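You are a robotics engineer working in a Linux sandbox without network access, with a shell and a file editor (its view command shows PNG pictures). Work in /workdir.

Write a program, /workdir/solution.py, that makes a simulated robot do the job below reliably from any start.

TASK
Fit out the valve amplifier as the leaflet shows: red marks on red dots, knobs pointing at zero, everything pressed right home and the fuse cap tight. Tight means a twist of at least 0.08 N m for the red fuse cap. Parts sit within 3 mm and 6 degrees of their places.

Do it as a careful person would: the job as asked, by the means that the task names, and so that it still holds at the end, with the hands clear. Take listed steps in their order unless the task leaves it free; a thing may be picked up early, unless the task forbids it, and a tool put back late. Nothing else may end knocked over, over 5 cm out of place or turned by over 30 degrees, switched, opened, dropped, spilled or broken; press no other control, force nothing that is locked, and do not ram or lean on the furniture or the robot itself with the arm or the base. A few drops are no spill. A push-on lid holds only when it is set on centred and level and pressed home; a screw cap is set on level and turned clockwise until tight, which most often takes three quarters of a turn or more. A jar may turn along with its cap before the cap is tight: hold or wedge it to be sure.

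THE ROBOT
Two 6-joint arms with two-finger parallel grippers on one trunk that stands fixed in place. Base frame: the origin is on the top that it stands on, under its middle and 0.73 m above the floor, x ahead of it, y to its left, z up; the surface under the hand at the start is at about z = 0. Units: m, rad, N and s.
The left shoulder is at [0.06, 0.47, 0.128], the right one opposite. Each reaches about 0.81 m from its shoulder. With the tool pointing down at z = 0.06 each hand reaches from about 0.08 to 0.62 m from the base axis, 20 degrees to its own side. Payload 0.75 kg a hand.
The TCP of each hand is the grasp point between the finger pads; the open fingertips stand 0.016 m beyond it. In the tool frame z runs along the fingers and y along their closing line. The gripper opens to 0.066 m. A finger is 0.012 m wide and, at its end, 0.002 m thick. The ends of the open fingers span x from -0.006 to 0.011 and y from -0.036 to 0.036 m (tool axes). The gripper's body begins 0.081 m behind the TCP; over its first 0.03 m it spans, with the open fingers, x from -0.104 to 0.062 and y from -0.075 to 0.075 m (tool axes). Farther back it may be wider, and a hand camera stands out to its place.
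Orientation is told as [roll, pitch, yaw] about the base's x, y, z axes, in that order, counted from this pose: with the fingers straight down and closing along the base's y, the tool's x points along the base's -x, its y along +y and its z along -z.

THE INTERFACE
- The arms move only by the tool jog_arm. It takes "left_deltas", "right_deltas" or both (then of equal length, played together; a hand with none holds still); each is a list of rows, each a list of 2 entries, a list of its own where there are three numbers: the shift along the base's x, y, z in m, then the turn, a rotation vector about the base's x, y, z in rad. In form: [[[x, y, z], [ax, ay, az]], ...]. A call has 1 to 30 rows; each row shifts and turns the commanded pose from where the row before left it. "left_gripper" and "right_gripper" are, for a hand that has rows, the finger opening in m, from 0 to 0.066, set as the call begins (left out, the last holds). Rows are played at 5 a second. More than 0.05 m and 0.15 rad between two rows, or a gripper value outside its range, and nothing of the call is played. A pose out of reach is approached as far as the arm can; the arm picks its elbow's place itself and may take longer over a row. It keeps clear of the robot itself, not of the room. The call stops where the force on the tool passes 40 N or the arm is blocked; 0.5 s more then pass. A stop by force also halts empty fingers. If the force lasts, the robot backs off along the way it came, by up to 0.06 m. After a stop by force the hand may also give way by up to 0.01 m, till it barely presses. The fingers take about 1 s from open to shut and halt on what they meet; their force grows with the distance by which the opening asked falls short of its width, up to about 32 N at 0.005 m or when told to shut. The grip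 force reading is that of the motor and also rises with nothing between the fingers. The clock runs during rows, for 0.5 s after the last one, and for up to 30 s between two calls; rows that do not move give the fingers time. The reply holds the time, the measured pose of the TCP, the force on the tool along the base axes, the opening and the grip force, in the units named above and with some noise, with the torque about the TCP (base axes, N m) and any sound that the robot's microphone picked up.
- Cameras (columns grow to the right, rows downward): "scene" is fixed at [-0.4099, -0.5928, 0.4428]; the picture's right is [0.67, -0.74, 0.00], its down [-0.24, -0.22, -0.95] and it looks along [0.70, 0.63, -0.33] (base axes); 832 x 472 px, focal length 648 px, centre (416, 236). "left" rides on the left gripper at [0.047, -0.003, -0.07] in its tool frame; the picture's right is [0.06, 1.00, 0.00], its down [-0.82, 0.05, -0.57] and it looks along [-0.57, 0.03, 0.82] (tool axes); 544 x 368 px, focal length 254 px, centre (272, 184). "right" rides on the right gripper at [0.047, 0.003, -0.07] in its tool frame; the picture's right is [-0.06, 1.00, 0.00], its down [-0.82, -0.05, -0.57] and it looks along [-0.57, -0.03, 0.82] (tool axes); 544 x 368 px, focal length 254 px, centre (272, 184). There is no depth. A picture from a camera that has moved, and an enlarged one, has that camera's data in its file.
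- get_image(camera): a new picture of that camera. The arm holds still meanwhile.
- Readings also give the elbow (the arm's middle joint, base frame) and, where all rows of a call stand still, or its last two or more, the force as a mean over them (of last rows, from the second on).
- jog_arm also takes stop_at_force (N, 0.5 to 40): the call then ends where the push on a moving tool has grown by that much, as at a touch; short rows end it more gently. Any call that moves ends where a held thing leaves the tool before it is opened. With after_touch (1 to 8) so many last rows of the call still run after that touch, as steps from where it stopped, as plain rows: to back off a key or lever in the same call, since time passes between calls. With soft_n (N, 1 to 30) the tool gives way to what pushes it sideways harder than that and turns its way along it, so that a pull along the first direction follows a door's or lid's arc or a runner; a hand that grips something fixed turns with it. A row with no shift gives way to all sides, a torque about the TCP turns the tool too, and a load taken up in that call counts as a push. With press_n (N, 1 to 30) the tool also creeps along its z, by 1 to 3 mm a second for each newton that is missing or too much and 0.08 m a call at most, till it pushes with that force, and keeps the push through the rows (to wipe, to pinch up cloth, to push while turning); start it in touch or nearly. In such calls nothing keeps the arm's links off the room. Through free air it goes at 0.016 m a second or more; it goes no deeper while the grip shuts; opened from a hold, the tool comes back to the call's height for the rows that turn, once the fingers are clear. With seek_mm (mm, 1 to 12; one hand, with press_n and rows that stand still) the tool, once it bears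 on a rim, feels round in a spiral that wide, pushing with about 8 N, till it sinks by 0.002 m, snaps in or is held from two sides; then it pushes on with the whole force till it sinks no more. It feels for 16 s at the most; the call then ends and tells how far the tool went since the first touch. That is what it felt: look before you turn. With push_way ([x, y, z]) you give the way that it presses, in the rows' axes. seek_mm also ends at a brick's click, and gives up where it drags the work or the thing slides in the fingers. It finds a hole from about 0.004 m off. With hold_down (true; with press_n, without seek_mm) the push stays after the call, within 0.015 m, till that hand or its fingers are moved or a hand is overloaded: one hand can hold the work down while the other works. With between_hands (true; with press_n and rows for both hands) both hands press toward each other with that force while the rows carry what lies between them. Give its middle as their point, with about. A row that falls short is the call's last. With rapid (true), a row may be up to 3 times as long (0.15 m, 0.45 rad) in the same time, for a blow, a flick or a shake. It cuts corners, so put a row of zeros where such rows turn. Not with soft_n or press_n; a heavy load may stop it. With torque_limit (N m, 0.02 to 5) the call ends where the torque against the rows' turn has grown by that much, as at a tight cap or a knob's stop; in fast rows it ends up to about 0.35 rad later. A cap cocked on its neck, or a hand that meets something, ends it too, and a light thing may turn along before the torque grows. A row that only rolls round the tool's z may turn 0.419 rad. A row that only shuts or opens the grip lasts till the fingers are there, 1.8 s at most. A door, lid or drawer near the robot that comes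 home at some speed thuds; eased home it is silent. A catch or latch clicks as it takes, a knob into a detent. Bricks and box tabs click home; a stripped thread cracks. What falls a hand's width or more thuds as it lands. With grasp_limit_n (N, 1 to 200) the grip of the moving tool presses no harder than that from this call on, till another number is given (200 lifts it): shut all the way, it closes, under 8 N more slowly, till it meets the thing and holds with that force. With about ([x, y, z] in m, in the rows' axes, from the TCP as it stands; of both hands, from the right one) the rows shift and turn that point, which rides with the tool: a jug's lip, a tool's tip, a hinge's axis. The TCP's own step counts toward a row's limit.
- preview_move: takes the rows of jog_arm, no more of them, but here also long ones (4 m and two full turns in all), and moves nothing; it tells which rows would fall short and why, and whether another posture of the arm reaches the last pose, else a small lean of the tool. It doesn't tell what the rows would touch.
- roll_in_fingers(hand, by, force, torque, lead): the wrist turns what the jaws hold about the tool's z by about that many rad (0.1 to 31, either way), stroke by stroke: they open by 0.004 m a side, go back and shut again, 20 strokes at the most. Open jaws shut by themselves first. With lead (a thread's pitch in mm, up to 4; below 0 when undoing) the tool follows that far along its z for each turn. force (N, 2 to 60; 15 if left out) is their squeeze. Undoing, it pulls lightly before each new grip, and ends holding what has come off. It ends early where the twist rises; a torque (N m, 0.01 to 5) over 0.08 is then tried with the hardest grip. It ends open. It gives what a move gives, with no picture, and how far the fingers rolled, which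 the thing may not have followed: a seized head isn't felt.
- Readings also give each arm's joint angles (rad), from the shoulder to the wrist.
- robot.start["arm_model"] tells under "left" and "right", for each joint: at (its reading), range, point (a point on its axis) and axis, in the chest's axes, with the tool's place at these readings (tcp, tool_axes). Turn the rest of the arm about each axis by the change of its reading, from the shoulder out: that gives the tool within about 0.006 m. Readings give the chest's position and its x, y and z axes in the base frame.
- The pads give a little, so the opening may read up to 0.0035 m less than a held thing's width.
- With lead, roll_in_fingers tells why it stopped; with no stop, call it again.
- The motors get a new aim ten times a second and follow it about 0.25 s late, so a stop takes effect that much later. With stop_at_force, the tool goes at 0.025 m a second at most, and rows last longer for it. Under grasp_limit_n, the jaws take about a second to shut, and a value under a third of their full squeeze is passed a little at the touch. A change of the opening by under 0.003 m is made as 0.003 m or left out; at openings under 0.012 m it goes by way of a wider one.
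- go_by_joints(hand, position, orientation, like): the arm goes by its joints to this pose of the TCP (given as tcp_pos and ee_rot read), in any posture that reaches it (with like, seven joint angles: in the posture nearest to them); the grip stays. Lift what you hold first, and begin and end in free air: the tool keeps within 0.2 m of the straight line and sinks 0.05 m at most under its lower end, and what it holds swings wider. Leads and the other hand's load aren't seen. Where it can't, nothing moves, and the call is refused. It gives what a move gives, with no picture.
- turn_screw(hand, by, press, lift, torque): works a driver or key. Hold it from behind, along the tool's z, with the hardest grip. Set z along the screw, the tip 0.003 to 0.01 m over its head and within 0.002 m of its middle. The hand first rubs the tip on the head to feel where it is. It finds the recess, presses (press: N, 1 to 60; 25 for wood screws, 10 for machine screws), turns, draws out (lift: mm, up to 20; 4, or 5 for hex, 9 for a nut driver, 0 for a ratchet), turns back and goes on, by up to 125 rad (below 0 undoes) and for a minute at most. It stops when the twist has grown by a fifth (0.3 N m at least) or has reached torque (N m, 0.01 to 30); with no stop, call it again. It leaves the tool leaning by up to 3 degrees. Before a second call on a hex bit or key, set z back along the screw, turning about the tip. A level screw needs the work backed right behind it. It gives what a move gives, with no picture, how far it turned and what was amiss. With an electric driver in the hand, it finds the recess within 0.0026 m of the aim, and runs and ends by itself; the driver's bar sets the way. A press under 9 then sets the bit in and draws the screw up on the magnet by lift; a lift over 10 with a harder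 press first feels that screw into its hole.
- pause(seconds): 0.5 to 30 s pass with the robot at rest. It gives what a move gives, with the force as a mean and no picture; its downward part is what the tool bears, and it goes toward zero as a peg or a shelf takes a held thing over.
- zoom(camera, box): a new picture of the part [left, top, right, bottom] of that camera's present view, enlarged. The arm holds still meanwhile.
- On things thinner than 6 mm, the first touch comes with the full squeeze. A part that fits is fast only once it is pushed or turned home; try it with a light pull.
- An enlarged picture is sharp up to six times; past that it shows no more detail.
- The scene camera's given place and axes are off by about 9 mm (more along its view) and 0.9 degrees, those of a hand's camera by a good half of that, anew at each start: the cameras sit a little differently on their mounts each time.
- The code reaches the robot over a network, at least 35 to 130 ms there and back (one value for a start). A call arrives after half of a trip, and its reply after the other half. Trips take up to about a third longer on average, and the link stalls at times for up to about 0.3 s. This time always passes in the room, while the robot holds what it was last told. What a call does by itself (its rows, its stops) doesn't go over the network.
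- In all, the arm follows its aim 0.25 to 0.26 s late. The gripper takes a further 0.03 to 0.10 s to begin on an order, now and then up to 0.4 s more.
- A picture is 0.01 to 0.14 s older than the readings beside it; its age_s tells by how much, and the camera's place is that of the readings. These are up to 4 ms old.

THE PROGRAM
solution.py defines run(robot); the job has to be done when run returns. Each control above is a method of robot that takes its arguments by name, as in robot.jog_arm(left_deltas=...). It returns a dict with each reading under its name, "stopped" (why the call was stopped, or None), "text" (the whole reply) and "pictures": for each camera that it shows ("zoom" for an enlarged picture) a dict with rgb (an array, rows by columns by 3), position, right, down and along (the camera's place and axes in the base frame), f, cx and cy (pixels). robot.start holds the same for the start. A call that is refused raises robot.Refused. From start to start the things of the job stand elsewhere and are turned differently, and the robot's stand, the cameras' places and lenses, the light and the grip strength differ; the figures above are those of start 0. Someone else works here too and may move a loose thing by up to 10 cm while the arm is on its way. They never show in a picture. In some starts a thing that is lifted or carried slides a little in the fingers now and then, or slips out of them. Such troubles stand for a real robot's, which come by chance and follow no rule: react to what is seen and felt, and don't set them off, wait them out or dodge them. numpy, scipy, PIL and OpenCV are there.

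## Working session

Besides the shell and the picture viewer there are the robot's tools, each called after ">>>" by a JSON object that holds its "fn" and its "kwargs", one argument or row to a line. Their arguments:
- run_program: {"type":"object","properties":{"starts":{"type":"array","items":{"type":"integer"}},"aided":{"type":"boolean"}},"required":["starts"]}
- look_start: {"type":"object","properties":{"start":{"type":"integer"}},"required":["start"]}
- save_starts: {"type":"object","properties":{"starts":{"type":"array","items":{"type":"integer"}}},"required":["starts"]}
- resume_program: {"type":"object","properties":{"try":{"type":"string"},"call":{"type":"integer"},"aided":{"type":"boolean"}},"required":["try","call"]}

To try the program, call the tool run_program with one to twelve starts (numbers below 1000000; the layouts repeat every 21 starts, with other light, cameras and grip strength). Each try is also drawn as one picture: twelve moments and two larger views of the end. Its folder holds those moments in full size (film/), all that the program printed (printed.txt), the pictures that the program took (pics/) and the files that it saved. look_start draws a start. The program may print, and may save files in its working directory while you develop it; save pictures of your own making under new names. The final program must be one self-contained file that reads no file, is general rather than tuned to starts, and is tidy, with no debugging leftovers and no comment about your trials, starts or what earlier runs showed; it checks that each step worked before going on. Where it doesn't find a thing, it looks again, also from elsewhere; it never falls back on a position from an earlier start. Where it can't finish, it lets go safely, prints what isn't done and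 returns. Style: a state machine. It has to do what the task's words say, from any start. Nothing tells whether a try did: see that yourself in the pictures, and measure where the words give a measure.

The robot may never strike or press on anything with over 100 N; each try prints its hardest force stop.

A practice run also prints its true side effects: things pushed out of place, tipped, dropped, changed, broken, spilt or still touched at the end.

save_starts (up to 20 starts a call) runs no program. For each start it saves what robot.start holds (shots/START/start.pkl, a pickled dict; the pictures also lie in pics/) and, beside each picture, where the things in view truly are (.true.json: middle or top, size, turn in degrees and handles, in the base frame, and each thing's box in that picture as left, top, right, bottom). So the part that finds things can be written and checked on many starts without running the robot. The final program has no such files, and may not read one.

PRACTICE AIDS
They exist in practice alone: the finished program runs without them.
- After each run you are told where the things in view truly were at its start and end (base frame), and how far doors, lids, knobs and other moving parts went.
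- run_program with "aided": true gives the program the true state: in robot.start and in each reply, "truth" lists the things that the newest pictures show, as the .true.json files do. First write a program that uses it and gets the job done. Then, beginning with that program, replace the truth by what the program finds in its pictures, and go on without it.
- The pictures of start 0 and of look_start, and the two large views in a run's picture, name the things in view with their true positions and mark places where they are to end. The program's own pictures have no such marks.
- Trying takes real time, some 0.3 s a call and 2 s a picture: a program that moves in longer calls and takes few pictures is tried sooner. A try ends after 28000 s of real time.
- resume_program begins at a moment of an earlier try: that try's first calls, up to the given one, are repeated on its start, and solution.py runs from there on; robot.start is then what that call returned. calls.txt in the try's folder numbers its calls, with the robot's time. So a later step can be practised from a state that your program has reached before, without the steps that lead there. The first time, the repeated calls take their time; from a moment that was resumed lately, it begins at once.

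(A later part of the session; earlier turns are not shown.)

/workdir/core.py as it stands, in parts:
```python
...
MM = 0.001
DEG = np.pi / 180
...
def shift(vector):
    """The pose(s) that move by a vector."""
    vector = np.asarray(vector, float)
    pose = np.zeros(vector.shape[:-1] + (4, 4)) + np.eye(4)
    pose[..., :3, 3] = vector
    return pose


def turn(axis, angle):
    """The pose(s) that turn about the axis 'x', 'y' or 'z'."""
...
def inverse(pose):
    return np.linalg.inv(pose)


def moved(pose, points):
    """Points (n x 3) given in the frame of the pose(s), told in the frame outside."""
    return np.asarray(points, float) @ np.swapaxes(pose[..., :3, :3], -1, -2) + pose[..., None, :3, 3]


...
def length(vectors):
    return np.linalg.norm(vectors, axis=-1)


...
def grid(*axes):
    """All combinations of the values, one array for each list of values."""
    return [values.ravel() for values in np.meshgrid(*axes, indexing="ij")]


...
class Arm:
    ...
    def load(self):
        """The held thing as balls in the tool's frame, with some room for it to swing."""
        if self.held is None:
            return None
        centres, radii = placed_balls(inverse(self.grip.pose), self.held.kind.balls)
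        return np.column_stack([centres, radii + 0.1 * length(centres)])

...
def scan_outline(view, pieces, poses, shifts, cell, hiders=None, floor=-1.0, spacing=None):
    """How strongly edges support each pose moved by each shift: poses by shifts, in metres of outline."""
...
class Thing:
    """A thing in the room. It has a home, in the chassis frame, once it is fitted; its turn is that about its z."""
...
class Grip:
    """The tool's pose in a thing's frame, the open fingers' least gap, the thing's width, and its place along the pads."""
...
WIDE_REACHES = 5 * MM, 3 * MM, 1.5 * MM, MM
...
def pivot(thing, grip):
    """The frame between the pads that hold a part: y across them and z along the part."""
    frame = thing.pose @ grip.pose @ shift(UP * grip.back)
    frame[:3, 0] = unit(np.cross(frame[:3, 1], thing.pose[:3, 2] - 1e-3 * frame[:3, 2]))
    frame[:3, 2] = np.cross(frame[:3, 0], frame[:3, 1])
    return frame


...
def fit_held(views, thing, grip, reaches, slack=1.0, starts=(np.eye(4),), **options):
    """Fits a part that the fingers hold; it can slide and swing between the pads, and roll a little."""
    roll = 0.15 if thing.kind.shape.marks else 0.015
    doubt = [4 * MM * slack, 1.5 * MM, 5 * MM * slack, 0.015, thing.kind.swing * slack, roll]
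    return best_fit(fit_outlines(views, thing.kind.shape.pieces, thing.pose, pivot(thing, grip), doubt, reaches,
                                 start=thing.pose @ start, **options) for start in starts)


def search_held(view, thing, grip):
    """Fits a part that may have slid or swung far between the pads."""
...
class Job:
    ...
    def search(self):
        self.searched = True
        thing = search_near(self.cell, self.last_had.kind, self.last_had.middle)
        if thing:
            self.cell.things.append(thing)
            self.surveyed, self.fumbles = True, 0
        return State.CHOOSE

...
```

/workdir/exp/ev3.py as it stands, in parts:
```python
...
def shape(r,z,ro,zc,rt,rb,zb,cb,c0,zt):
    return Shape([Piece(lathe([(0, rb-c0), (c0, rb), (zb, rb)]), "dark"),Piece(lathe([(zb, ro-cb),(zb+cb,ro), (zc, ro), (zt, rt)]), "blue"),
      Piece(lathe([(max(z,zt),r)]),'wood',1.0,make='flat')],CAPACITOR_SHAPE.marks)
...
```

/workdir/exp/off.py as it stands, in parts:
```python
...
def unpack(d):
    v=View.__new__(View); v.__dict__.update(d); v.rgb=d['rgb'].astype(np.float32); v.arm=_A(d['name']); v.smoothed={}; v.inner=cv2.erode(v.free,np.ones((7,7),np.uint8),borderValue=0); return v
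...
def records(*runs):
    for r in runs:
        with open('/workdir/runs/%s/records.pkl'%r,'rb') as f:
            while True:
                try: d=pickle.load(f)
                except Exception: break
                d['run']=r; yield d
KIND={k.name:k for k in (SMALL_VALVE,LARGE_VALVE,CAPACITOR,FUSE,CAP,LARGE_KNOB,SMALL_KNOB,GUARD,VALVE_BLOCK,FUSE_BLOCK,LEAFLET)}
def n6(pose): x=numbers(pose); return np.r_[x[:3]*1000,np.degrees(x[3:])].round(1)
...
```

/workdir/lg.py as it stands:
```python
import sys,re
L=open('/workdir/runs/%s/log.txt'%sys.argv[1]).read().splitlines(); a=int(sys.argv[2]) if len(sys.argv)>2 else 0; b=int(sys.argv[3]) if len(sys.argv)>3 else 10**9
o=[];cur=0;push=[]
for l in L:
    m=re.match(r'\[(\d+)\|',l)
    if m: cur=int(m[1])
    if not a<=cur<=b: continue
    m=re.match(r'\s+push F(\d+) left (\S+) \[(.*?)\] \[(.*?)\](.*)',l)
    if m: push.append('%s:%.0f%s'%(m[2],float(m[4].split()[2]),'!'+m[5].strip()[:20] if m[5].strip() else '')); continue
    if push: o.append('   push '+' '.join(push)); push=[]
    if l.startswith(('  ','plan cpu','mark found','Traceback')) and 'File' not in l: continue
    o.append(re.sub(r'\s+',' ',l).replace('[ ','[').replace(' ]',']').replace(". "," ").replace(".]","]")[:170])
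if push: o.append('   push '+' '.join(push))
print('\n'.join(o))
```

View /workdir/v/a.png

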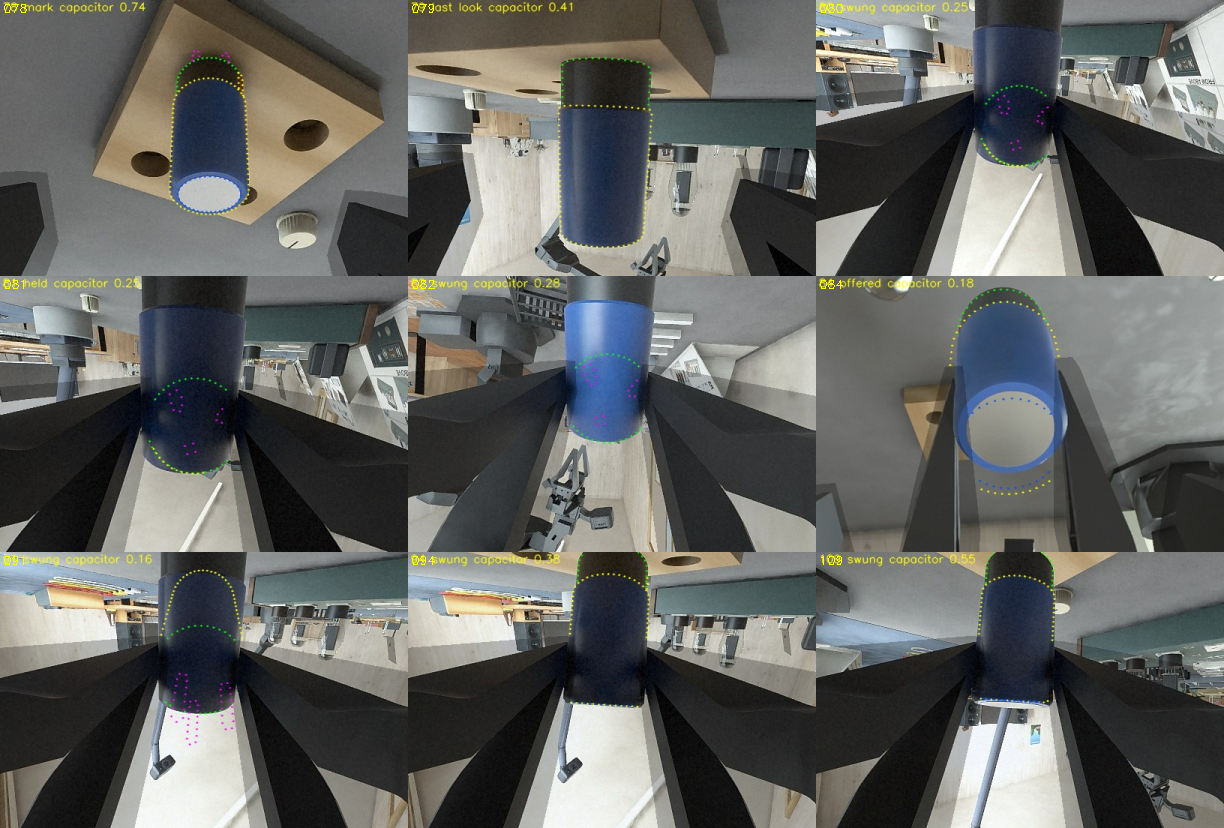

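```bash
cd /workdir; cat exp/off.py; sed -n 1,200p exp/h2.py | cut -c1-220; ls runs/037_start99/cp | sort -n | tr '\n' ' '
```

```text
import sys; sys.path[:0]=['/workdir','/workdir/exp']
from core import *
import pickle, time, json, glob
from PIL import Image
np.set_printoptions(precision=2,suppress=True,linewidth=200)
class FakeRobot:
    def __init__(s,start): s.start=start
def arms_for(start):
    link=Link(FakeRobot(start)); return link,{n:Arm(link,n) for n in SIDES}
def save(name,im): Image.fromarray(np.clip(im,0,255).astype(np.uint8)).save('/workdir/v/'+name)
def sheet(name,ims,cols,scale=1.0):
    ims=[cv2.resize(np.clip(i,0,255).astype(np.uint8),None,fx=scale,fy=scale,interpolation=cv2.INTER_AREA if scale<1 else cv2.INTER_CUBIC) for i in ims]
    h=max(i.shape[0] for i in ims); w=max(i.shape[1] for i in ims); rows=-(-len(ims)//cols)
    o=np.zeros((rows*h,cols*w,3),np.uint8)
    for k,i in enumerate(ims): o[k//cols*h:k//cols*h+i.shape[0],k%cols*w:k%cols*w+i.shape[1]]=i
    save(name,o)
def dots(im,px,col=(255,0,255),r=1):
    for p in np.reshape(px,(-1,2)):
        if np.abs(p).max()<5000: cv2.circle(im,(int(p[0]*16),int(p[1]*16)),int(r*16),col,-1 if r<=1.5 else 1,cv2.LINE_AA,4)
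def text(im,t,y=14,col=(255,255,0)): cv2.putText(im,str(t),(3,y),cv2.FONT_HERSHEY_SIMPLEX,0.5,col,1,cv2.LINE_AA)
def u8(v): return np.ascontiguousarray(np.clip(v.rgb,0,255).astype(np.uint8))
class _A:
    def __init__(s,n): s.name=n; s.side=SIDES[n]
def unpack(d):
    v=View.__new__(View); v.__dict__.update(d); v.rgb=d['rgb'].astype(np.float32); v.arm=_A(d['name']); v.smoothed={}; v.inner=cv2.erode(v.free,np.ones((7,7),np.uint8),borderValue=0); return v
def load(path): return [unpack(d) for d in pickle.load(open(path,'rb'))]
def rect(v,T,xr,yr,ppm=6,gamma=0.7,gridstep=5):
    """plane z=0 of pose T, mm ranges; x right, y up"""
    xs=np.arange(xr[0]*ppm,xr[1]*ppm)/ppm; ys=np.arange(yr[1]*ppm,yr[0]*ppm,-1)/ppm
    im=sample(v.rgb,v.project(moved(T,plane(xs*MM,ys*MM,0.0))),cv2.INTER_CUBIC)
    im=np.ascontiguousarray(np.clip(255*(np.clip(im,0,255)/255)**gamma*1.1,0,255).astype(np.uint8)); o=im.copy()
    for x in range(-300,300,gridstep):
        if xr[0]<x<xr[1]:
            c=int((x-xr[0])*ppm); cv2.line(o,(c,0),(c,im.shape[0]),(0,255,255) if x%(2*gridstep)==0 else (0,120,160),1)
            if x%(2*gridstep)==0: cv2.putText(im,str(x),(c+1,10),0,0.35,(255,255,0),1,cv2.LINE_AA); cv2.putText(o,str(x),(c+1,10),0,0.35,(255,255,0),1,cv2.LINE_AA)
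        if yr[0]<x<yr[1]:
            c=int((yr[1]-x)*ppm); cv2.line(o,(0,c),(im.shape[1],c),(0,255,255) if x%(2*gridstep)==0 else (0,120,160),1)
            if x%(2*gridstep)==0: cv2.putText(im,str(x),(1,c-1),0,0.35,(255,255,0),1,cv2.LINE_AA); cv2.putText(o,str(x),(1,c-1),0,0.35,(255,255,0),1,cv2.LINE_AA)
    return cv2.addWeighted(im,0.7,o,0.3,0)

COL={'dark':(0,255,0),'bright':(0,200,255),'red':(255,255,0),'blue':(255,255,0),'wood':(0,80,255),'cream':(255,0,255),'any':(255,0,255)}
def overlay(v,pieces,pose,floor=-1,im=None,gamma=0.75):
    if im is None: im=np.ascontiguousarray((255*(v.rgb/255)**gamma).astype(np.uint8))
    L=outline(v,pieces,pose,1.5*MM,floor=floor)
    for p,o in zip(L.pixels,L.owners): dots(im,p,COL[pieces[o].look],0.7)
    return im
def records(*runs):
    for r in runs:
        with open('/workdir/runs/%s/records.pkl'%r,'rb') as f:
            while True:
                try: d=pickle.load(f)
                except Exception: break
                d['run']=r; yield d
KIND={k.name:k for k in (SMALL_VALVE,LARGE_VALVE,CAPACITOR,FUSE,CAP,LARGE_KNOB,SMALL_KNOB,GUARD,VALVE_BLOCK,FUSE_BLOCK,LEAFLET)}
def n6(pose): x=numbers(pose); return np.r_[x[:3]*1000,np.degrees(x[3:])].round(1)
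def crop(v,im,pts,pad=0.25,size=360):
    p=v.project(pts); lo,hi=p.min(0),p.max(0); c=(lo+hi)/2; h=(hi-lo).max()*(0.5+pad); s=size/(2*h)
    M=np.float32([[s,0,size/2-s*c[0]],[0,s,size/2-s*c[1]]]); return cv2.warpAffine(im,M,(size,size),flags=cv2.INTER_CUBIC),M
def closeup(v,shape,pose,floor=-1,size=360,label='',pieces=None,gamma=0.7):
    im,M=crop(v,(255*(v.rgb/255)**gamma).astype(np.uint8),moved(pose,shape.corners),0.12,size); pieces=pieces or shape.pieces
    L=outline(v,pieces,pose,2.0*MM,floor=floor)
    for p,o in zip(L.pixels@M[:,:2].T+M[:,2],L.owners): dots(im,p,COL[pieces[o].look],0.9)
    text(im,label); return im
import sys,os; sys.path[:0]=['/workdir','/workdir/exp']
os.environ.setdefault('OMP_NUM_THREADS','1'); os.environ.setdefault('OPENBLAS_NUM_THREADS','1')
import core
from core import *
from dev import *
import copyreg, traceback, resource, builtins
cv2.setNumThreads(1)
NAMES={'small valve':SMALL_VALVE,'large valve':LARGE_VALVE,'blue can capacitor':CAPACITOR,'red fuse cap':CAP,'large cream knob':LARGE_KNOB,'small cream knob':SMALL_KNOB,'valve guard':GUARD,'beech valve block':VALVE_BLOCK
TRUE={k.name:n for n,k in NAMES.items()}
COL={'dark':(0,255,0),'bright':(0,200,255),'red':(255,255,0),'blue':(255,255,0),'wood':(0,80,255),'cream':(255,0,255),'any':(255,0,255)}
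class T: n=0; robot=None; f=None; base=0; job=None; seen={}; marks=[]; handled=None
KINDS={k.name:k for k in NAMES.values()}
def kind_named(n): return KINDS[n]
copyreg.pickle(Kind,lambda k:(kind_named,(k.name,)))
def link_from(r,snaps): l=Link.__new__(Link); l.snaps=snaps; l.readings=r; return l
copyreg.pickle(Link,lambda l:(link_from,(slim(l.readings),l.snaps)))
def ncall(): return len(T.robot.calls)+T.base
def now(): return '[%d|%.0f]'%(ncall(),T.robot.t)
def n6(pose): x=numbers(pose); return np.r_[x[:3]*1000,np.degrees(x[3:])].round(1)
def shot(v,tag,things=(),label='',chassis=None,floor=-1):
    im=np.ascontiguousarray((255*(v.rgb/255)**0.75*(0.75+0.25*v.free[...,None])).astype(np.uint8))
    def dot(p,c,r=0.7): cv2.circle(im,(int(p[0]*16),int(p[1]*16)),int(r*16),c,-1,cv2.LINE_AA,4)
    for pieces,pose in things:
        L=outline(v,pieces,pose,2*MM if len(things)==1 else 5*MM,floor=floor)
        for p,o in zip(L.pixels,L.owners): dot(p,COL[pieces[o].look])
    if chassis is not None:
        for p in v.project(moved(chassis,SPOT_PLACES)):
            if abs(p).max()<2000: dot(p,(255,128,0))
    T.n+=1; cv2.putText(im,'%d %s %s'%(T.n,tag,label),(3,14),0,0.5,(255,255,0),1,cv2.LINE_AA)
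    os.makedirs('t',exist_ok=True); cv2.imwrite('t/%03d.jpg'%T.n,im[...,::-1],[1,88]); return T.n
def keep(**k):
    if T.f is None: T.f=open('records.pkl','wb')
    pickle.dump(dict(k,call=ncall(),truth=dict(T.robot.truth)),T.f); T.f.flush()
def true_rel(kind,home):
    """true pose of the part against its home: mm x y z, yaw, tilt"""
    tr=T.robot.truth
    if TRUE[kind.name] not in tr or 'amplifier chassis' not in tr: return ''
    c=tr['amplifier chassis'][0]; C=on_table(*c['centre'][:2],np.radians(c['yaw'])); want=place(home,kind.shape.middle)
    t=min(tr[TRUE[kind.name]],key=lambda t:length(place(inverse(C),t['centre'])-want))
    return 'TRUE %s yaw %.0f tilt %.0f'%(((place(inverse(C),t['centre'])-want)*1000).round(0),np.degrees(wrapped(np.radians(t['yaw']-c['yaw']))),t['tilt'])
def hook(name,k,r):
    if name in('jog_arm',) and (r.get('stopped') or r.get('heard')): P(now(),'!!',r.get('stopped') or '',r.get('heard') or '')
    j=T.job; busy=TRUE[j.thing.kind.name] if j and j.thing else None
    if j and j.cell.holder: T.handled=busy
    if name not in('start','get_image','zoom'): return
    for n,ts in T.robot.fresh.items():
        if 'key' in n: continue
        old=T.seen.setdefault(n,[]); used=set()
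        dist=lambda t,o: length(np.subtract(t['centre'],o['centre']))+0.0008*abs(np.degrees(wrapped(np.radians(t['yaw']-o['yaw']))))
        for t in sorted(ts,key=lambda t:min([dist(t,o) for o in old]+[9])):
            d=[dist(t,o)+9*(i in used) for i,o in enumerate(old)]
            if len(old)<(2 if n=='small valve' else 1) and (not d or min(d)>0.02): used.add(len(old)); old.append(t); continue
            i=int(np.argmin(d)); used.add(i); mine=n==T.handled
            if d[i]>0.0035 and not mine: P(now(),'MOVED',n,old[i]['centre'],old[i]['yaw'],old[i]['tilt'],'->',t['centre'],t['yaw'],t['tilt'])
            if d[i]>0.0035 or mine: old[i]=t
        if n==T.handled and not j.cell.holder and not j.insertion and j.state is State.LOCATE: T.handled=None
def trace(tag,**k):
    if 'fit' in k:
        f,th=k['fit'],k['thing']; views=k.get('views') or [k['view']]
        pieces=th.kind.shape.pieces if len(f.support)==len(th.kind.shape.pieces) else th.kind.shape.body
        ns=[shot(v,tag,[(pieces,f.pose)],'%s %.2f'%(th.kind.name,f.score),chassis=k.get('chassis')) for v in views]
        arm=k.get('arm')
        keep(tag=tag,n=ns,views=[pack(v) for v in views],kind=th.kind.name,prior=th.pose,pose=f.pose,score=f.score,grip=arm and arm.grip and vars(arm.grip).copy(),chassis=k.get('chassis'))
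        extra=''
        if 'error' in k:
            extra=' marks %s ERR %s %s'%(T.marks[-2:],n6(k['error']@shift(UP*th.kind.shape.corners[:,2].min()*(tag=='measure'))),true_rel(th.kind,T.job.insertion.home))
        if tag=='mark': i=len(th.kind.shape.body); extra=' mark %.2f %.0f'%(f.support[i],f.amount[i]*1000)
        if tag=='swung': extra=' (stayed %.2f)'%k['stayed']
        if tag=='held': extra=' (slid %.2f kept %.2f)'%T.slid
        P(now(),tag,ns,th.kind.name,'%.2f'%f.score,'d',n6(inverse(th.pose)@f.pose),extra)
    elif tag=='seek':
        a=k['arm']
        if k['before']: T.tool=a.tool
        else: P(now(),'SEEK moved',((place(a.tool)-place(T.tool))*1000).round(1),np.degrees(rotation_vector(a.tool@inverse(T.tool))).round(1))
    elif tag=='slid': T.slid=(k['score'],k['kept'])
    elif tag=='marks': T.marks=T.marks[-1:]+[k['count']]
    elif tag=='push':
        a=k['arm']; P('   push F%.0f left %.1f'%(k['force'],k['left']*1000),(k['miss']*1000).round(1),a.reading('wrist_force'),k['reply']['stopped'] or '',k['reply'].get('heard') or '')
    elif tag=='grip':
        g=k['grip']; z=g.pose[:3,2]; P(now(),'grip',k['arm'].name,'cost %.2f h%.0f w%.0f tilt %.0f eye'%(k['cost'],place(g.pose,UP*g.back)[2]*1000,g.width*1000,np.degrees(np.arccos(-z[2]))),(place(g.pose@k['arm'].mount)*
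    elif tag=='closed':
        a=k['arm']; P(now(),'closed %.1f gap %.0f F %.1f miss'%(a.opening*1000,k['gap']*1000,a.reading('finger_force')),n6(inverse(k['target'])@a.tool))
    elif tag=='above rest':
        a=k['arm']; P(now(),tag,n6(inverse(k['rest'])@a.carried().pose))
    elif tag=='state':
        j=k['job']; os.makedirs('cp',exist_ok=True); pickle.dump(j,open('cp/%d.pkl'%ncall(),'wb')); P(now(),'==',j.state.name,j.steps[0].kind.name if j.steps else '','cpu %.0f'%time.process_time())
    elif tag=='setback':
        e=k['setback']; tb=traceback.extract_tb(e.__traceback__)
        P(now(),'SETBACK',k['job'].state.name,type(e).__name__,e,'|',' '.join('%s:%d'%(f.name,f.lineno) for f in tb[1:]))
    elif tag=='done':
        j=k['job']; P(now(),'DONE',j.thing.kind.name,'legs',j.legs+1,'snapped',j.insertion.snapped,'presses',j.insertion.presses,'tries',j.insertion.tries,true_rel(j.thing.kind,j.thing.home))
    elif tag=='chassis':
        c=T.robot.truth.get('amplifier chassis'); P(now(),tag,k['arm'].name,k['count'],None if k['chassis'] is None else n6(k['chassis']),c and (c[0]['centre'],c[0]['yaw']))
    elif tag=='identify': P('   identify',[q.name for q in k['kinds']],np.sort(k['scores'],1)[:,::-1][:,:4].round(2).tolist())
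    elif tag=='survey':
        c=k['cell']; ns=[shot(v,tag,[(t.kind.shape.body,t.pose) for t in c.things]) for v in k['views']]
        keep(tag=tag,n=ns,views=[pack(v) for v in k['views']],chassis=c.chassis,things=[(t.kind.name,t.pose,t.home) for t in c.things]); o=[]
        for th in c.things:
            tr=[np.array(t['centre']) for t in T.seen.get(TRUE[th.kind.name],[])]
            if th.home is None: o.append('%s %s'%(th.kind.name,'%.0f'%(min(length(th.middle-x) for x in tr)*1000) if tr else (th.middle*1000).round()))
        P(now(),tag,ns[0],ns[-1],'; '.join(o),'clutter',len(c.clutter))
    else: P(now(),tag,' '.join('%s=%s'%(a,round(float(b),3) if isinstance(b,(float,np.floating)) else b) for a,b in k.items()))
core.trace=trace
core.print=lambda *a: P(now(),'PRINT',*a) if a[0].startswith(('Not','All')) else None
def finish(robot):
    robot.get_image(camera='scene')
    a=T.job.cell.arms
    for arm in a: arm.look()
    P(now(),'END cpu %.0f rss %.0f'%(time.process_time(),resource.getrusage(0).ru_maxrss/1024))
    for s in STEPS: P('   FINAL',s.kind.name,true_rel(s.kind,s.home))
@guarded
def full(robot):
    T.robot=robot; robot.hook=hook; hook('start',{},robot.start); T.job=Job(robot); T.job.run(); finish(robot)
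def resumed(run,call,prepare=None):
    @guarded
    def go(robot):
        T.robot=robot; T.base=call; robot.hook=hook
        T.job=j=pickle.load(open('/workdir/runs/%s/cp/%d.pkl'%(run,call),'rb')); j.cell.link.robot=robot
        if prepare: prepare(j)
        j.run(); finish(robot)
    return go
def custom(run,call,f):
    @guarded
    def go(robot):
        T.robot=robot; T.base=call; robot.hook=hook
        T.job=j=pickle.load(open('/workdir/runs/%s/cp/%d.pkl'%(run,call),'rb')); j.cell.link.robot=robot
        f(j)
    return go
def start_number(): return int(os.getcwd().split('start')[-1].split('_')[0])
def part(steps_for):
    @guarded
    def go(robot):
        T.robot=robot; robot.hook=hook; hook('start',{},robot.start); T.job=Job(robot); T.job.steps=steps_for(start_number()); T.job.run(); finish(robot)
    return go
0.pkl 72.pkl 112.pkl 120.pkl 134.pkl 146.pkl 151.pkl 168.pkl 170.pkl 172.pkl 180.pkl 189.pkl 208.pkl 211.pkl 222.pkl 234.pkl 244.pkl 264.pkl 266.pkl 268.pkl 276.pkl 288.pkl 310.pkl 317.pkl 326.pkl 337.pkl 348.pkl 371.pkl 373.pkl 375.pkl 383.pkl 392.pkl 413.pkl 416.pkl 426.pkl 439.pkl 441.pkl 447.pkl 462.pkl 464.pkl 470.pkl 486.pkl 488.pkl 494.pkl 509.pkl 515.pkl 559.pkl 565.pkl 584.pkl 590.pkl 599.pkl 618.pkl 624.pkl 634.pkl 657.pkl 663.pkl 673.pkl 694.pkl 700.pkl 708.pkl 717.pkl 736.pkl 742.pkl 750.pkl 760.pkl 781.pkl 787.pkl 799.pkl 809.pkl 822.pkl 828.pkl 841.pkl 855.pkl 871.pkl 873.pkl 875.pkl 881.pkl 883.pkl 885.pkl 890.pkl 900.pkl 911.pkl 915.pkl 926.pkl 928.pkl 930.pkl 935.pkl 944.pkl 956.pkl 962.pkl 969.pkl 971.pkl 973.pkl 1126.pkl 1128.pkl 1133.pkl 1144.pkl 1155.pkl 1158.pkl 1169.pkl 1171.pkl 1173.pkl 1178.pkl 1191.pkl 1203.pkl 1208.pkl 1214.pkl 1216.pkl 1218.pkl 1223.pkl 1230.pkl 1231.pkl 1235.pkl 1238.pkl 1245.pkl 1246.pkl 1250.pkl 1253.pkl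 1260.pkl 1261.pkl 1265.pkl 1269.pkl 1272.pkl 1275.pkl 1285.pkl 1299.pkl 1302.pkl 1313.pkl 1325.pkl 1337.pkl 1353.pkl 1355.pkl 1357.pkl 
```

```bash
cd /workdir; cat src/50_view.py src/54_shapes.py
```

```text
# ------------------------------------------------------------------------------------------------
# Pictures
# ------------------------------------------------------------------------------------------------

# The corners of a finger as x, y (from its pad) and z in the tool's frame.
FINGER_OUTLINE = MM * np.array([
    [x, y, z] for z, xs, ys in ((17, (-6, 10), (-1.5, 4)), (-10, (-14, 17), (-1, 15)), (-55, (-25, 30), (0, 32)))
    for x in xs for y in ys])


def finger_corners(tool, opening):
    """For each finger the points that enclose it."""
    return [moved(tool, (FINGER_OUTLINE + [0, opening / 2, 0]) * [1, side, 1]) for side in (1, -1)]


class View:
    """A hand camera's picture, the pose of that camera, and where the picture is of use."""

    def __init__(self, picture, arm):
        self.rgb = picture["rgb"].astype(np.float32)
        self.focal = picture["f"]
        self.centre = np.array([picture["cx"], picture["cy"]]) - 0.5
        self.size = np.array(self.rgb.shape[1::-1])
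        self.arm, self.motors = arm, arm.read_joints()
        self.tool = arm.tool
        self.pose = self.tool @ arm.mount
        self.smoothed = {}
        self.free = np.ones(self.rgb.shape[:2], np.uint8)
        # A thin part shows between the fingers right up to the pads.
        self.blot(finger_corners(self.tool, max(arm.opening, 0.013)))

    def blot(self, bodies):
        """Leaves out what the bodies, each given by its corners, cover."""
        self.free = self.free.copy()
        for corners in bodies:
            if ((corners - place(self.pose)) @ self.pose[:3, 2]).max() > 0.02:
                pixels = np.clip(self.project(corners), -2e4, 2e4)
                cv2.fillConvexPoly(self.free, cv2.convexHull(np.round(pixels).astype(np.int32)), 0)
        self.inner = cv2.erode(self.free, np.ones((7, 7), np.uint8), borderValue=0)

    def without(self, bodies):
        view = copy.copy(self)
        view.blot(bodies)
        return view

    def taken_from(self, pose):
        view = copy.copy(self)
        view.pose = pose
        return view

    def project(self, points, pose=None):
        """Where points lie in the picture; the pose, if given, is the camera's in their frame."""
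        pose = self.pose if pose is None else pose
        local = (np.asarray(points) - place(pose)) @ pose[:3, :3]
        return self.centre + self.focal * local[..., :2] / np.maximum(local[..., 2:], 1e-3)

    def rays(self, pixels):
        flat = (np.asarray(pixels, float) - self.centre) / self.focal
        return np.concatenate([flat, np.ones_like(flat[..., :1])], -1) @ self.pose[:3, :3].T

    def on_level(self, pixels, height):
        """The points at a height that lie behind the pixels."""
        rays = self.rays(pixels)
        return place(self.pose) + rays * (height - self.pose[2, 3]) / np.minimum(rays[..., 2:], -1e-3)

    def shows(self, pixels):
        return sample(self.free, pixels, cv2.INTER_NEAREST) > 0

    def shows_well(self, pixels):
        return sample(self.inner, pixels, cv2.INTER_NEAREST) > 0

    def logs(self, blur):
        """The logarithms of the colours, blurred by about so many pixels."""
        level = round(2 * np.log2(max(blur, 0.6)))
        if level not in self.smoothed:
            self.smoothed[level] = np.log(cv2.GaussianBlur(self.rgb, (0, 0), 2 ** (level / 2)) + 12)
        return self.smoothed[level]


def sample(image, pixels, method=cv2.INTER_LINEAR):
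    """The image's values at the pixels (... x 2), zero outside it."""
    flat = np.asarray(pixels, np.float32).reshape(-1, 2)
    count = len(flat)
    padded = np.zeros((count // 1024 + 1, 1024, 2), np.float32)
    padded.reshape(-1, 2)[:count] = np.clip(flat, -10, 1e4)
    values = cv2.remap(image, padded, None, method).reshape(-1, *image.shape[2:])[:count]
    return values.reshape(np.shape(pixels)[:-1] + image.shape[2:])


def plane(xs, ys, z):
    """The points of a level raster, rows by columns."""
    x, y = np.meshgrid(xs, ys)
    return np.stack([x, y, np.full_like(x, z)], -1)


def peak_offset(before, at, after):
    """Where between its neighbours a sampled peak lies."""
    return np.clip(0.5 * (before - after) / np.minimum(before - 2 * at + after, -1e-9), -1, 1)
# ------------------------------------------------------------------------------------------------
# What the things look like. Each is a set of convex pieces, sizes in mm. A part's frame has z up
# and its mark toward -y, and its origin in the face that it sits on when it is home.
# ------------------------------------------------------------------------------------------------

# How a piece differs from what is round it, as weights of log R, G and B; None: in any way.
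LOOKS = {"dark": (0.0, -0.5, -0.5), "bright": (0.4, 0.4, 0.2), "red": (0.7, -0.7, 0.0),
         "blue": (-0.7, 0.0, 0.7), "wood": (1.0, 0.0, -1.0), "cream": (1.1, 1.1, -1.7), "any": None}


class Piece:
    """A solid piece hides all behind it, a glass one only the solid pieces, a flat one nothing."""

    def __init__(self, corners, look, weight=1.0, make="solid"):
        self.corners, self.look, self.weight, self.make = MM * np.array(corners, float), look, weight, make
        if make != "flat":
            self.faces = np.unique(ConvexHull(self.corners).equations.round(6), axis=0)

    def hides(self, eye, points):
        """Whether the piece lies between the eye and each of the points."""
        start = self.faces[:, :3] @ eye + self.faces[:, 3] + 0.15 * MM
        slope = (points - eye) @ self.faces[:, :3].T
        share = -start / np.where(slope == 0, 1e-12, slope)
        return np.where(slope < 0, share, 0).max(1) < np.where(slope >= 0, share, 1).min(1).clip(max=1)


def pins(places, depth=16, radius=1.55):
    return [Piece(lathe([(-depth, 0.6), (1.1 - depth, radius), (0, radius)], *place / MM, sides=12), "any", 0.7)
            for place in places]


def red_rib(radius, bottom, top):
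    return Piece(brick((-1.7, 1.7), (-radius - 0.6, -radius + 0.2), (bottom, top)), "red", 3.0)


def mica(height):
    return Piece(lathe([(height - 0.35, 11), (height + 0.35, 11)]), "bright", 0.7, make="flat")


def glass(profile):
    return Piece(lathe(profile), "any", 0.4, "glass")


@dataclass(eq=False)
class Shape:
    """The body looks the same all round its z axis, if there are marks; the marks tell its turn."""
    body: list
    marks: list = field(default_factory=list)

    @property
    def pieces(self):
        return self.body + self.marks

    @cached_property
    def corners(self):
        return np.vstack([piece.corners for piece in self.pieces])

    @cached_property
    def middle(self):
        return (self.corners.min(0) + self.corners.max(0)) / 2


def knob_shape(radius):
    return Shape([Piece(lathe([(0, radius + 1.7), (2.5, radius + 1.7)]), "cream"),
                  Piece(lathe([(2.5, radius), (17.8, radius), (19, radius - 1.2)]), "cream", 0.7),
                  Piece(lathe([(19, radius - 1.2)]), "bright", make="flat")],
                 [Piece(brick((-0.8, 0.8), (-radius + 0.5, -1), (19, 19.15)), "dark", 3.0),
                  Piece(brick((-0.8, 0.8), (-radius - 0.3, -radius), (3, 18)), "dark", 2.0)])


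def guard_shape():
    feet = [(-77, -28), (77, -28), (77, 28), (-77, 28)]
    return Shape([Piece(rod((*foot, 0), (*foot, 104.5), 3.5).corners, "dark") for foot in feet]
                 + [Piece(rod((*a, z), (*b, z), 1.8).corners, "dark", 0.5) for a, b in zip(feet, feet[1:] + feet[:1])
                    for z in (26, 52, 78)]
                 + [Piece(brick((-81, 81), (-31.5, 31.5), (104.5, 106.5)), "dark"),
                    Piece(brick((-24, 24), (-6, 6), (118, 132)), "wood", 3.0)]
                 + [Piece(brick((x - 3, x + 3), (-23, 23), (106.5,)), "bright", 0.5, make="flat")
                    for x in np.arange(-5.5, 6) * 11.85]
                 + pins(MM * np.array(feet), 11, 2.0))


VALVE_BASE = Piece(lathe([(0, 14.8), (0.5, 15.3), (20, 15.3)]), "dark", 1.5)
SMALL_VALVE_SHAPE = Shape([VALVE_BASE, glass([(20, 14), (24, 14.5), (62, 14.5), (69, 11), (73, 3)]), mica(30.8), mica(54)],
                          [red_rib(15.3, 1.7, 13.3), *pins(VALVE_PINS)])
LARGE_VALVE_SHAPE = Shape([VALVE_BASE, glass([(20, 14.3), (47, 18.8), (55, 19.4), (64, 16.8), (72, 13)]),
                           glass([(72, 13), (81, 12.5), (88, 8), (90, 2)]), mica(31), mica(72)],
                          [red_rib(15.3, 1.7, 13.3), *pins(VALVE_PINS)])
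CAPACITOR_SHAPE = Shape([Piece(lathe([(0, 14.7), (0.8, 15.5), (13.8, 15.5)]), "dark"),
                         Piece(lathe([(13.8, 16.4), (14.3, 16.9), (60.5, 16.9), (62, 15.5)]), "blue"),
                         Piece(lathe([(62, 13.5)]), "wood", make="flat")],
                        [red_rib(15.5, 1, 13), *pins(CAPACITOR_PINS)])
FUSE_SHAPE = Shape([Piece(lathe([(bottom, radius), (top, radius)], sides=16), "any")
                    for bottom, top, radius in ((0, 6, 3.15), (6, 26, 2.9), (26, 32, 3.15))]
                   + [Piece(lathe([(end, 2.7)], sides=16), "any", make="flat") for end in (0, 32)])
CAP_SHAPE = Shape([Piece(lathe([(0, 10.8), (20.5, 10.8), (22, 9.5)]), "red")])
LARGE_KNOB_SHAPE, SMALL_KNOB_SHAPE, GUARD_SHAPE = knob_shape(15.8), knob_shape(10.8), guard_shape()

BLOCK_TOP, FUSE_BLOCK_TOP = 21 * MM, 16 * MM
BLOCK_HOLES = MM * np.array([[x, y, 21] for x in (-33, 33) for y in (-33, 33)])
VALVE_BLOCK_SHAPE = Shape([Piece(brick((-62, 62), (-62, 62), (0, 21)), "wood")]
                          + [Piece(lathe([(21, 12)], x, y), "dark", make="flat") for x, y, _ in BLOCK_HOLES / MM])
FUSE_BLOCK_SHAPE = Shape([Piece(brick((-20, 20), (-20, 20), (0, 16)), "wood"),
                          Piece(brick((-20, 20), (-20, 20), (16,)), "bright", make="flat")])
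HOLDER_SHAPE = Shape([Piece(lathe([(0, 10), (5, 10)]), "dark"), Piece(lathe([(5, 6.5), (11, 6.5)]), "any")])
LEAFLET_SHAPE = Shape([Piece([[x, y, z] for x in (-210, 210) for y, z in ((-96, 2), (96, 265))], "bright", make="flat")])
```

```bash
cd /workdir/exp; cat > sw.py <<'E'
from off import *
import core,os; core.trace=lambda *a,**k:None
recs=[]
for r in sorted(os.listdir('/workdir/runs')):
    if r[:3] in('033','034','037') and os.path.exists('/workdir/runs/%s/records.pkl'%r):
        last=None
        for d in records(r):
            if d['tag']=='swung': last=d
            elif d['tag']=='held' and last is not None:
                last['grip']=d['grip']; last['final']=d['pose']; last['fscore']=d['score']; recs.append(last); last=None
print(len(recs)); pickle.dump(recs,open('sw.pkl','wb'))
for d in recs: print(d['run'],d['n'],d['kind'],'%.2f %.2f'%(d['score'],d['fscore']),n6(inverse(d['prior'])@d['pose']))
E
python3 sw.py | cut -c1-130 | awk 'NR==1 || $6<0.42' | head -50; ls -la sw.pkl
```

```text
154
033_start85 [17] small valve 0.37 0.39 [-11.   -0.4  -6.   -0.5  22.3  -3.4]
033_start85 [50] small valve 0.23 0.41 [-55.6  14.3  35.8  26.2  86.8   3.5]
033_start86 [43] small valve 0.44 0.41 [ 1.5 -1.  -3.  -0.4  1.6  2.5]
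033_start87 [20] small valve 0.34 0.39 [ -1.    0.2  -6.5   0.3 -22.5   0.1]
033_start89 [29] small valve 0.34 0.33 [-0.9 -0.3 -2.2 -0.6 -1.6 -5.1]
033_start91 [17] small valve 0.43 0.40 [ 0.   0.9 -2.5 -1.5 -0.1 -4.6]
033_start91 [36] small valve 0.28 0.40 [ -4.9   0.3 -12.8  -5.   -8.9   4.9]
033_start91 [50] large valve 0.40 0.39 [0.6 0.2 0.7 1.  2.  7. ]
033_start91 [61] large valve 0.36 0.36 [ 1.4 -0.2 -3.7  0.1  1.4 -5.5]
034_start116 [47] large valve 0.26 0.40 [  2.6  -0.6  -3.1  -3.3 -10.3   5.6]
034_start116 [49] large valve 0.42 0.40 [-1.1  0.5 -0.3  0.6  2.  -0.9]
037_start100 [19] small valve 0.27 0.34 [-11.9   0.6 -15.6   0.6 -14.   -2.1]
037_start100 [54] small valve 0.42 0.41 [ 0.6  0.1 -2.3 -0.   1.7 -1.4]
037_start101 [80] large valve 0.30 0.38 [  4.6  -1.2  -4.3  -5.2 -17.7  -2.4]
037_start102 [31] small valve 0.34 0.34 [-10.8   1.2  -0.8   1.3   7.8   0.6]
037_start103 [56] large valve 0.35 0.37 [  2.8  -0.9  -2.6  -3.3 -10.6   2.7]
037_start103 [58] large valve 0.20 0.36 [  3.8  -0.7   1.3  -5.7 -22.7  -1.2]
037_start104 [52] large valve 0.31 0.40 [ 0.6  0.   5.2 -0.8 -5.9 -3.1]
037_start105 [18] small valve 0.34 0.35 [ -2.   -0.2  -6.6   1.8 -20.    1. ]
037_start97 [27] small valve 0.34 0.41 [ -1.1  49.6  44.7 113.    3.9  -3.1]
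037_start99 [36] small valve 0.40 0.39 [ 1.2 -0.3 -4.1 -0.5  2.7 -4. ]
037_start99 [50] large valve 0.26 0.41 [-4.5 -0.3  4.2 -0.6 14.1  0.3]
037_start99 [52] large valve 0.36 0.39 [ 1.1 -0.1  3.   0.3  1.  -5. ]
-rw-r--r-- 1 agent agent 124081477 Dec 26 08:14 sw.pkl
```

```bash
cd /workdir/exp; cat > sw2.py <<'E'
from off import *
import core,os; core.trace=lambda *a,**k:None
recs=pickle.load(open('sw.pkl','rb'))
def search2(view,thing,grip,K=5,norm=0):
    frame, cell = pivot(thing, grip), 2 * MM
    poses = frame @ turn("y", DEG * np.arange(-120, 121, 5)) @ inverse(frame) @ thing.pose
    along, aside = grid(np.arange(-10, 11) * cell, np.arange(-9, 10) * cell)
    shifts = np.outer(along, frame[:3, 2]) + np.outer(aside, frame[:3, 0])
    scores = scan_outline(view, thing.kind.shape.body, poses, shifts, cell, spacing=thing.kind.size / 30)
    best=scores.max(1); fits=[]
    for _ in range(K):
        i=best.argmax(); best[max(i-2,0):i+3]=-9
        guess = Thing(thing.kind, shift(shifts[scores[i].argmax()]) @ poses[i])
        fits.append(fit_held([view], guess, replace(grip, pose=inverse(guess.pose) @ view.tool), WIDE_REACHES))
    return fits
rng=np.random.default_rng(0); out=[]
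for d in recs:
    k=KIND[d['kind']]; v=unpack(d['views'][0]); g=Grip(**d['grip'])
    hard=d['run']=='037_start99' and d['n'][0] in(80,82,85,88,91,94)
    if hard:
        th=Thing(k,d['prior']); g.pose=inverse(th.pose)@v.tool
        for f in search2(v,th,g): print(d['n'],'%.2f %.0f'%(f.score,f.amount.sum()*1000),n6(inverse(th.pose)@f.pose))
        continue
    if d['fscore']<0.4 or rng.random()<0.3: continue
    true=Thing(k,d['final']); g.pose=inverse(true.pose)@v.tool; fr=pivot(true,g)
    P=fr@shift([rng.uniform(-4,4)*MM,0,rng.uniform(-10,10)*MM])@turn('y',rng.uniform(-60,60)*DEG)@inverse(fr)@true.pose
    th=Thing(k,P); g=replace(g,pose=inverse(P)@v.tool)
    err=lambda f: length(moved(f.pose,[[0,0,0],[0,0,.06]])-moved(true.pose,[[0,0,0],[0,0,.06]])).max()*1000
    t=time.time(); old=search_held(v,th,g); fits=search2(v,th,g)
    out.append((d['kind'],err(old),old.score,[(err(f),f.score,f.amount.sum()) for f in fits]))
pickle.dump(out,open('sw_out.pkl','wb'))
print(len(out),'old ok',np.mean([o[1]<9 for o in out]),'any',np.mean([min(e for e,_,_ in o[3])<9 for o in out]))
for p in (0,0.25,0.5,1): print(p,np.mean([max(o[3],key=lambda t:t[1]*t[2]**p)[0]<9 for o in out]))
E
time python3 sw2.py
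```

```text
[80] 0.40 108 [ 29.5   9.7  15.   17.  -65.8   1.4]
[80] 0.21 133 [ 11.8   3.7  26.4  22.8 -78.5  -0.7]
[80] 0.32 131 [ -4.7   1.2 -20.5   0.9   4.3   5.6]
[80] 0.15 183 [ 11.3   4.   29.   23.8 -91.9   1.7]
[80] 0.18 218 [  17.8    6.    30.4   34.4 -116.5   -1.9]
[82] 0.28 91 [ 25.5   8.6  17.4  17.6 -66.8   1.4]
[82] 0.61 117 [ -1.2   1.1 -21.3  -0.2   0.2  -1.4]
[82] 0.17 209 [  21.6    8.4   27.1   29.2 -113.2    1.4]
[82] 0.11 287 [ -1.7  -1.4  -0.2   6.9 -31.9   5. ]
[82] 0.14 209 [  0.3   1.2 -11.1   6.  -19.7  -4.5]
[85] 0.31 102 [ 26.4   8.6  16.9  17.6 -66.2   1. ]
[85] 0.47 130 [ -1.7   1.  -21.2  -0.4   1.    0.7]
[85] 0.17 210 [  22.5    8.3   26.4   29.  -112.6    1.9]
[85] 0.12 270 [  0.5  -0.1  -0.8   9.6 -32.1  -0.4]
[85] 0.17 200 [  4.5   3.1 -11.7   7.1 -22.   -3.5]
[88] 0.25 119 [  7.7   3.1  25.6  19.3 -66.6  -1.6]
[88] 0.51 128 [ -4.2   0.2 -22.2  -0.7   3.6   6.1]
[88] 0.21 172 [-19.   -4.3  39.9 -32.7 119.9   0.1]
[88] 0.12 229 [  8.9   2.4   5.8   9.9 -46.6   7.3]
[88] 0.15 236 [  4.7   2.5  -6.2   9.1 -31.6  -4.1]
[91] 0.16 213 [  20.     6.    26.8   32.7 -115.    -0.3]
[91] 0.25 124 [  7.7   2.6  25.3  18.2 -66.8   0.6]
[91] 0.20 143 [  7.6   2.3  27.   19.4 -82.7   3.6]
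[91] 0.15 195 [  8.1   2.2  28.6  24.7 -95.2   1.2]
[91] 0.19 178 [-14.2  -1.9 -16.2  -4.6  26.1   6. ]
[94] 0.38 163 [-19.3  -4.9 -17.2  -5.9  22.9   6.9]
[94] 0.22 198 [-18.   -3.6  -9.5  -9.8  42.3   3.6]
[94] 0.41 154 [-19.1  -4.8 -17.8  -5.8  20.9   5.8]
[94] 0.19 200 [  22.5    6.9   20.5   29.4 -107.1    0.3]
[94] 0.21 102 [ 19.8   6.4  16.3  21.1 -68.1  -3.4]
93 old ok 0.6451612903225806 any 0.8387096774193549
0 0.8064516129032258
0.25 0.8279569892473119
0.5 0.8279569892473119
1 0.7849462365591398
real	1m3.016s
user	1m1.375s
sys	0m0.949s
```

```bash
cd /workdir; grep -h " held \[" runs/03[347]_*/log.txt | python3 -c "
import sys,re,collections,numpy as np
D=collections.defaultdict(list)
for l in sys.stdin:
    m=re.search(r'held \[\d+\] (.*?) (\d\.\d\d) d',l); D[m[1]].append(float(m[2]))
for k,v in D.items(): print(k,len(v),np.percentile(v,[0,2,10,50]).round(2),sum(x<0.3 for x in v),sum(x<0.35 for x in v))
"; grep -h " held \[" runs/03[347]_*/log.txt | python3 -c "
import sys,re,numpy as np
for l in sys.stdin:
    x=np.array(re.search(r' d \[(.*?)\]',l)[1].split(),float)
    if np.abs(x[:3]).max()>5 or np.abs(x[3:5]).max()>7: print(l.strip()[:150])
"; python3 lg.py 037_start96 405 500 | grep -v "== CHOOSE\|== LOCATE\|== CARRY" | cut -c1-190 | head -70
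```

```text
small valve 161 [0.33 0.36 0.44 0.54] 0 3
large valve 72 [0.36 0.36 0.4  0.5 ] 0 0
capacitor 168 [0.08 0.26 0.47 0.6 ] 5 5
fuse 40 [0.57 0.58 0.61 0.68] 0 0
fuse cap 42 [0.55 0.56 0.65 0.72] 0 0
large knob 58 [0.52 0.53 0.58 0.65] 0 0
small knob 46 [0.51 0.52 0.56 0.63] 0 0
guard 73 [0.05 0.14 0.38 0.51] 3 4
[757|1123] held [153] guard 0.56 d [ 0.5 -7.7  0.2 -0.3 -0.1  0. ]  (slid 0.56 kept 0.26)
[662|986] held [134] capacitor 0.64 d [-6.8 -0.6 -4.2 -0.6  7.1  2.8]  (slid 0.64 kept 0.14)
[736|1212] held [139] capacitor 0.76 d [ 6.   1.1 -0.4  0.8 -5.8  2.5]  (slid 0.76 kept 0.62)
[985|1525] held [208] guard 0.42 d [ 1.  -1.  -5.8 -0.7 -0.3 -0.2]  (slid 0.42 kept 0.14)
[197|374] held [32] small valve 0.34 d [-10.8   1.2  -0.8   1.3   7.8   0.6]  (slid 0.20 kept 0.18)
[200|388] held [33] small valve 0.56 d [ 9.9 -0.8 -2.2 -0.8 -7.5 -4.2]  (slid 0.56 kept 0.36)
[888|1372] held [167] guard 0.60 d [ 0.7 -0.5  5.5 -0.5 -0.4  0.2]  (slid 0.60 kept 0.48)
[483|786] held [96] capacitor 0.64 d [-5.9 -1.3 16.8 -1.1  6.4  0.1]  (slid 0.05 kept 0.02)
[426|693] held [81] capacitor 0.25 d [ 11.2   2.2  25.2  19.1 -64.5  -2.7]  (slid 0.12 kept 0.10)
[430|698] held [83] capacitor 0.28 d [ 17.    5.3  22.3  18.4 -66.2   0.1]  (slid 0.07 kept 0.10)
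[453|746] held [86] capacitor 0.21 d [ 16.9   5.5  22.3  17.4 -65.9   1.2]  (slid 0.07 kept 0.09)
[476|796] held [89] capacitor 0.23 d [  9.9   3.4  24.5  20.5 -66.7  -3.3]  (slid 0.07 kept 0.07)
[508|862] held [95] capacitor 0.38 d [-19.3  -4.9 -17.2  -5.9  22.9   6.9]  (slid 0.16 kept 0.15)
[1195|1930] held [226] small knob 0.66 d [-0.7 -0.2  5.1 -1.9  5.5  0.8]  (slid 0.66 kept 0.50)
[409|679] held [84] capacitor 0.67 d [0 -0.1 0.4 -0.1 0.5 0.3] (slid 0.68 kept 0.67)
[417|690] glimpse shift=[-0.1 -0.1 -0]
[417|690] measure [85, 86] capacitor 0.57 d [-0.1 0 0.4 0.1 0.6 -11.4] marks [6, 17] ERR [0.7 -0.8 27.1 -0.3 0.2 -11.5] TRUE [0 -1 44] yaw -13 tilt 1
[418|694] == ALIGN capacitor cpu 131
[423|700] glimpse shift=[-0.6 -0.6 -0.1]
[423|700] measure [87, 88] capacitor 0.61 d [0.1 0.1 -0 0.1 -0.2 -5.7] marks [0, 16] ERR [-0.3 0.7 4.7 0.2 -0.2 -5.5] TRUE [-0 0 21] yaw -1 tilt 1
[430|711] glimpse shift=[-0.8 -0.3 0.1]
[430|711] measure [89, 90] capacitor 0.61 d [0 0 0 0 -0 0.5] marks [0, 16] ERR [-1.4 0.4 5.7 0.1 -0.1 0] TRUE [-3 -1 23] yaw 4 tilt 1
[436|719] glimpse shift=[-0 -0.4 -0.4]
[436|719] measure [91, 92] capacitor 0.62 d [0 -0 0 -0.1 0 -0.8] marks [4, 16] ERR [0.1 -0.2 3.4 0.3 -0.1 -0.5] TRUE [-1 -1 20] yaw 4 tilt 1
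[436|719] == PRESS capacitor cpu 132
   push 22.4:1 18.6:3 18.4:9 18.3:9 18.2:11 18.2:14
[444|741] !! stopped in row 3 (right hand): it sank and bears again, or is held from two sides; the commanded pose is now the measured one 
[444|741] SEEK moved [3.1 -10.6 -5.1] [2.6 -0.6 -0.2]
   push 13.2:5 13.0:8 12.9:15 12.8:14 12.7:17 12.5:20 12.3:21 12.0:27 10.7:27 10.4:28 5.7:27 4.5:27 3.1:27 2.6:26 -3.6:26
[462|757] glimpse shift=False
[462|757] measure [93, 94] capacitor 0.09 d [-3.3 1.2 2.2 0.3 1.4 -9.9] marks [0, 14] ERR [4.4 2.7 -20 0.4 3.7 -10.4] TRUE [6 -0 11] yaw 0 tilt 10
[462|757] SETBACK PRESS Setback the capacitor does not show where the fingers should hold it | press:3013 press:2692 measure:2626
[462|757] == RECOVER capacitor cpu 133
   push 26.5:-1 26.3:-4 26.1:-9 25.7:-10 8.3:-2 -3.0:-5
[471|767] == FIND_CHASSIS capacitor cpu 133
[477|776] chassis left 30 [358.2 7.6 0 0.2 -0.3 -85.1] ([0.364, 0.012, 0.048], -85.0)
[477|776] place costs=[inf 0.9 inf]
[477|776] == BRING capacitor cpu 134
[483|786] swung [95] capacitor 0.64 d [-5.9 -1.3 16.8 -1.1 6.4 0.1] (stayed 0.02)
[483|786] held [96] capacitor 0.64 d [-5.9 -1.3 16.8 -1.1 6.4 0.1] (slid 0.05 kept 0.02)
[483|786] SETBACK BRING Slid the capacitor has slid in the fingers | bring:3003 arrive:2652 check_hold:2417
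[483|786] place costs=[inf 3.3 inf]
[483|786] == BRING capacitor cpu 135
[486|790] held [97] capacitor 0.67 d [-0 -0.1 -0 -0.1 -0.1 -0.7] (slid 0.66 kept 0.67)
[490|797] glimpse shift=[0.2 2.1 0.5]
[493|799] glimpse shift=[0.2 -0.1 -0.2]
[493|799] measure [98, 99] capacitor 0.60 d [-0 0.1 0.1 0 0 -0.4] marks [5, 23] ERR [1.5 2.7 26.8 -0.5 -0.6 -0.8] TRUE [1 2 43] yaw 1 tilt 1
[494|801] == ALIGN capacitor cpu 136
[499|807] glimpse shift=[0.3 0.7 0.7]
[499|807] measure [100, 101] capacitor 0.55 d [0 0.1 -0.1 0.1 -0.1 -3.9] marks [5, 23] ERR [0.7 -0.4 2.1 0.3 0.1 -3.8] TRUE [0 -1 19] yaw 2 tilt 1
```

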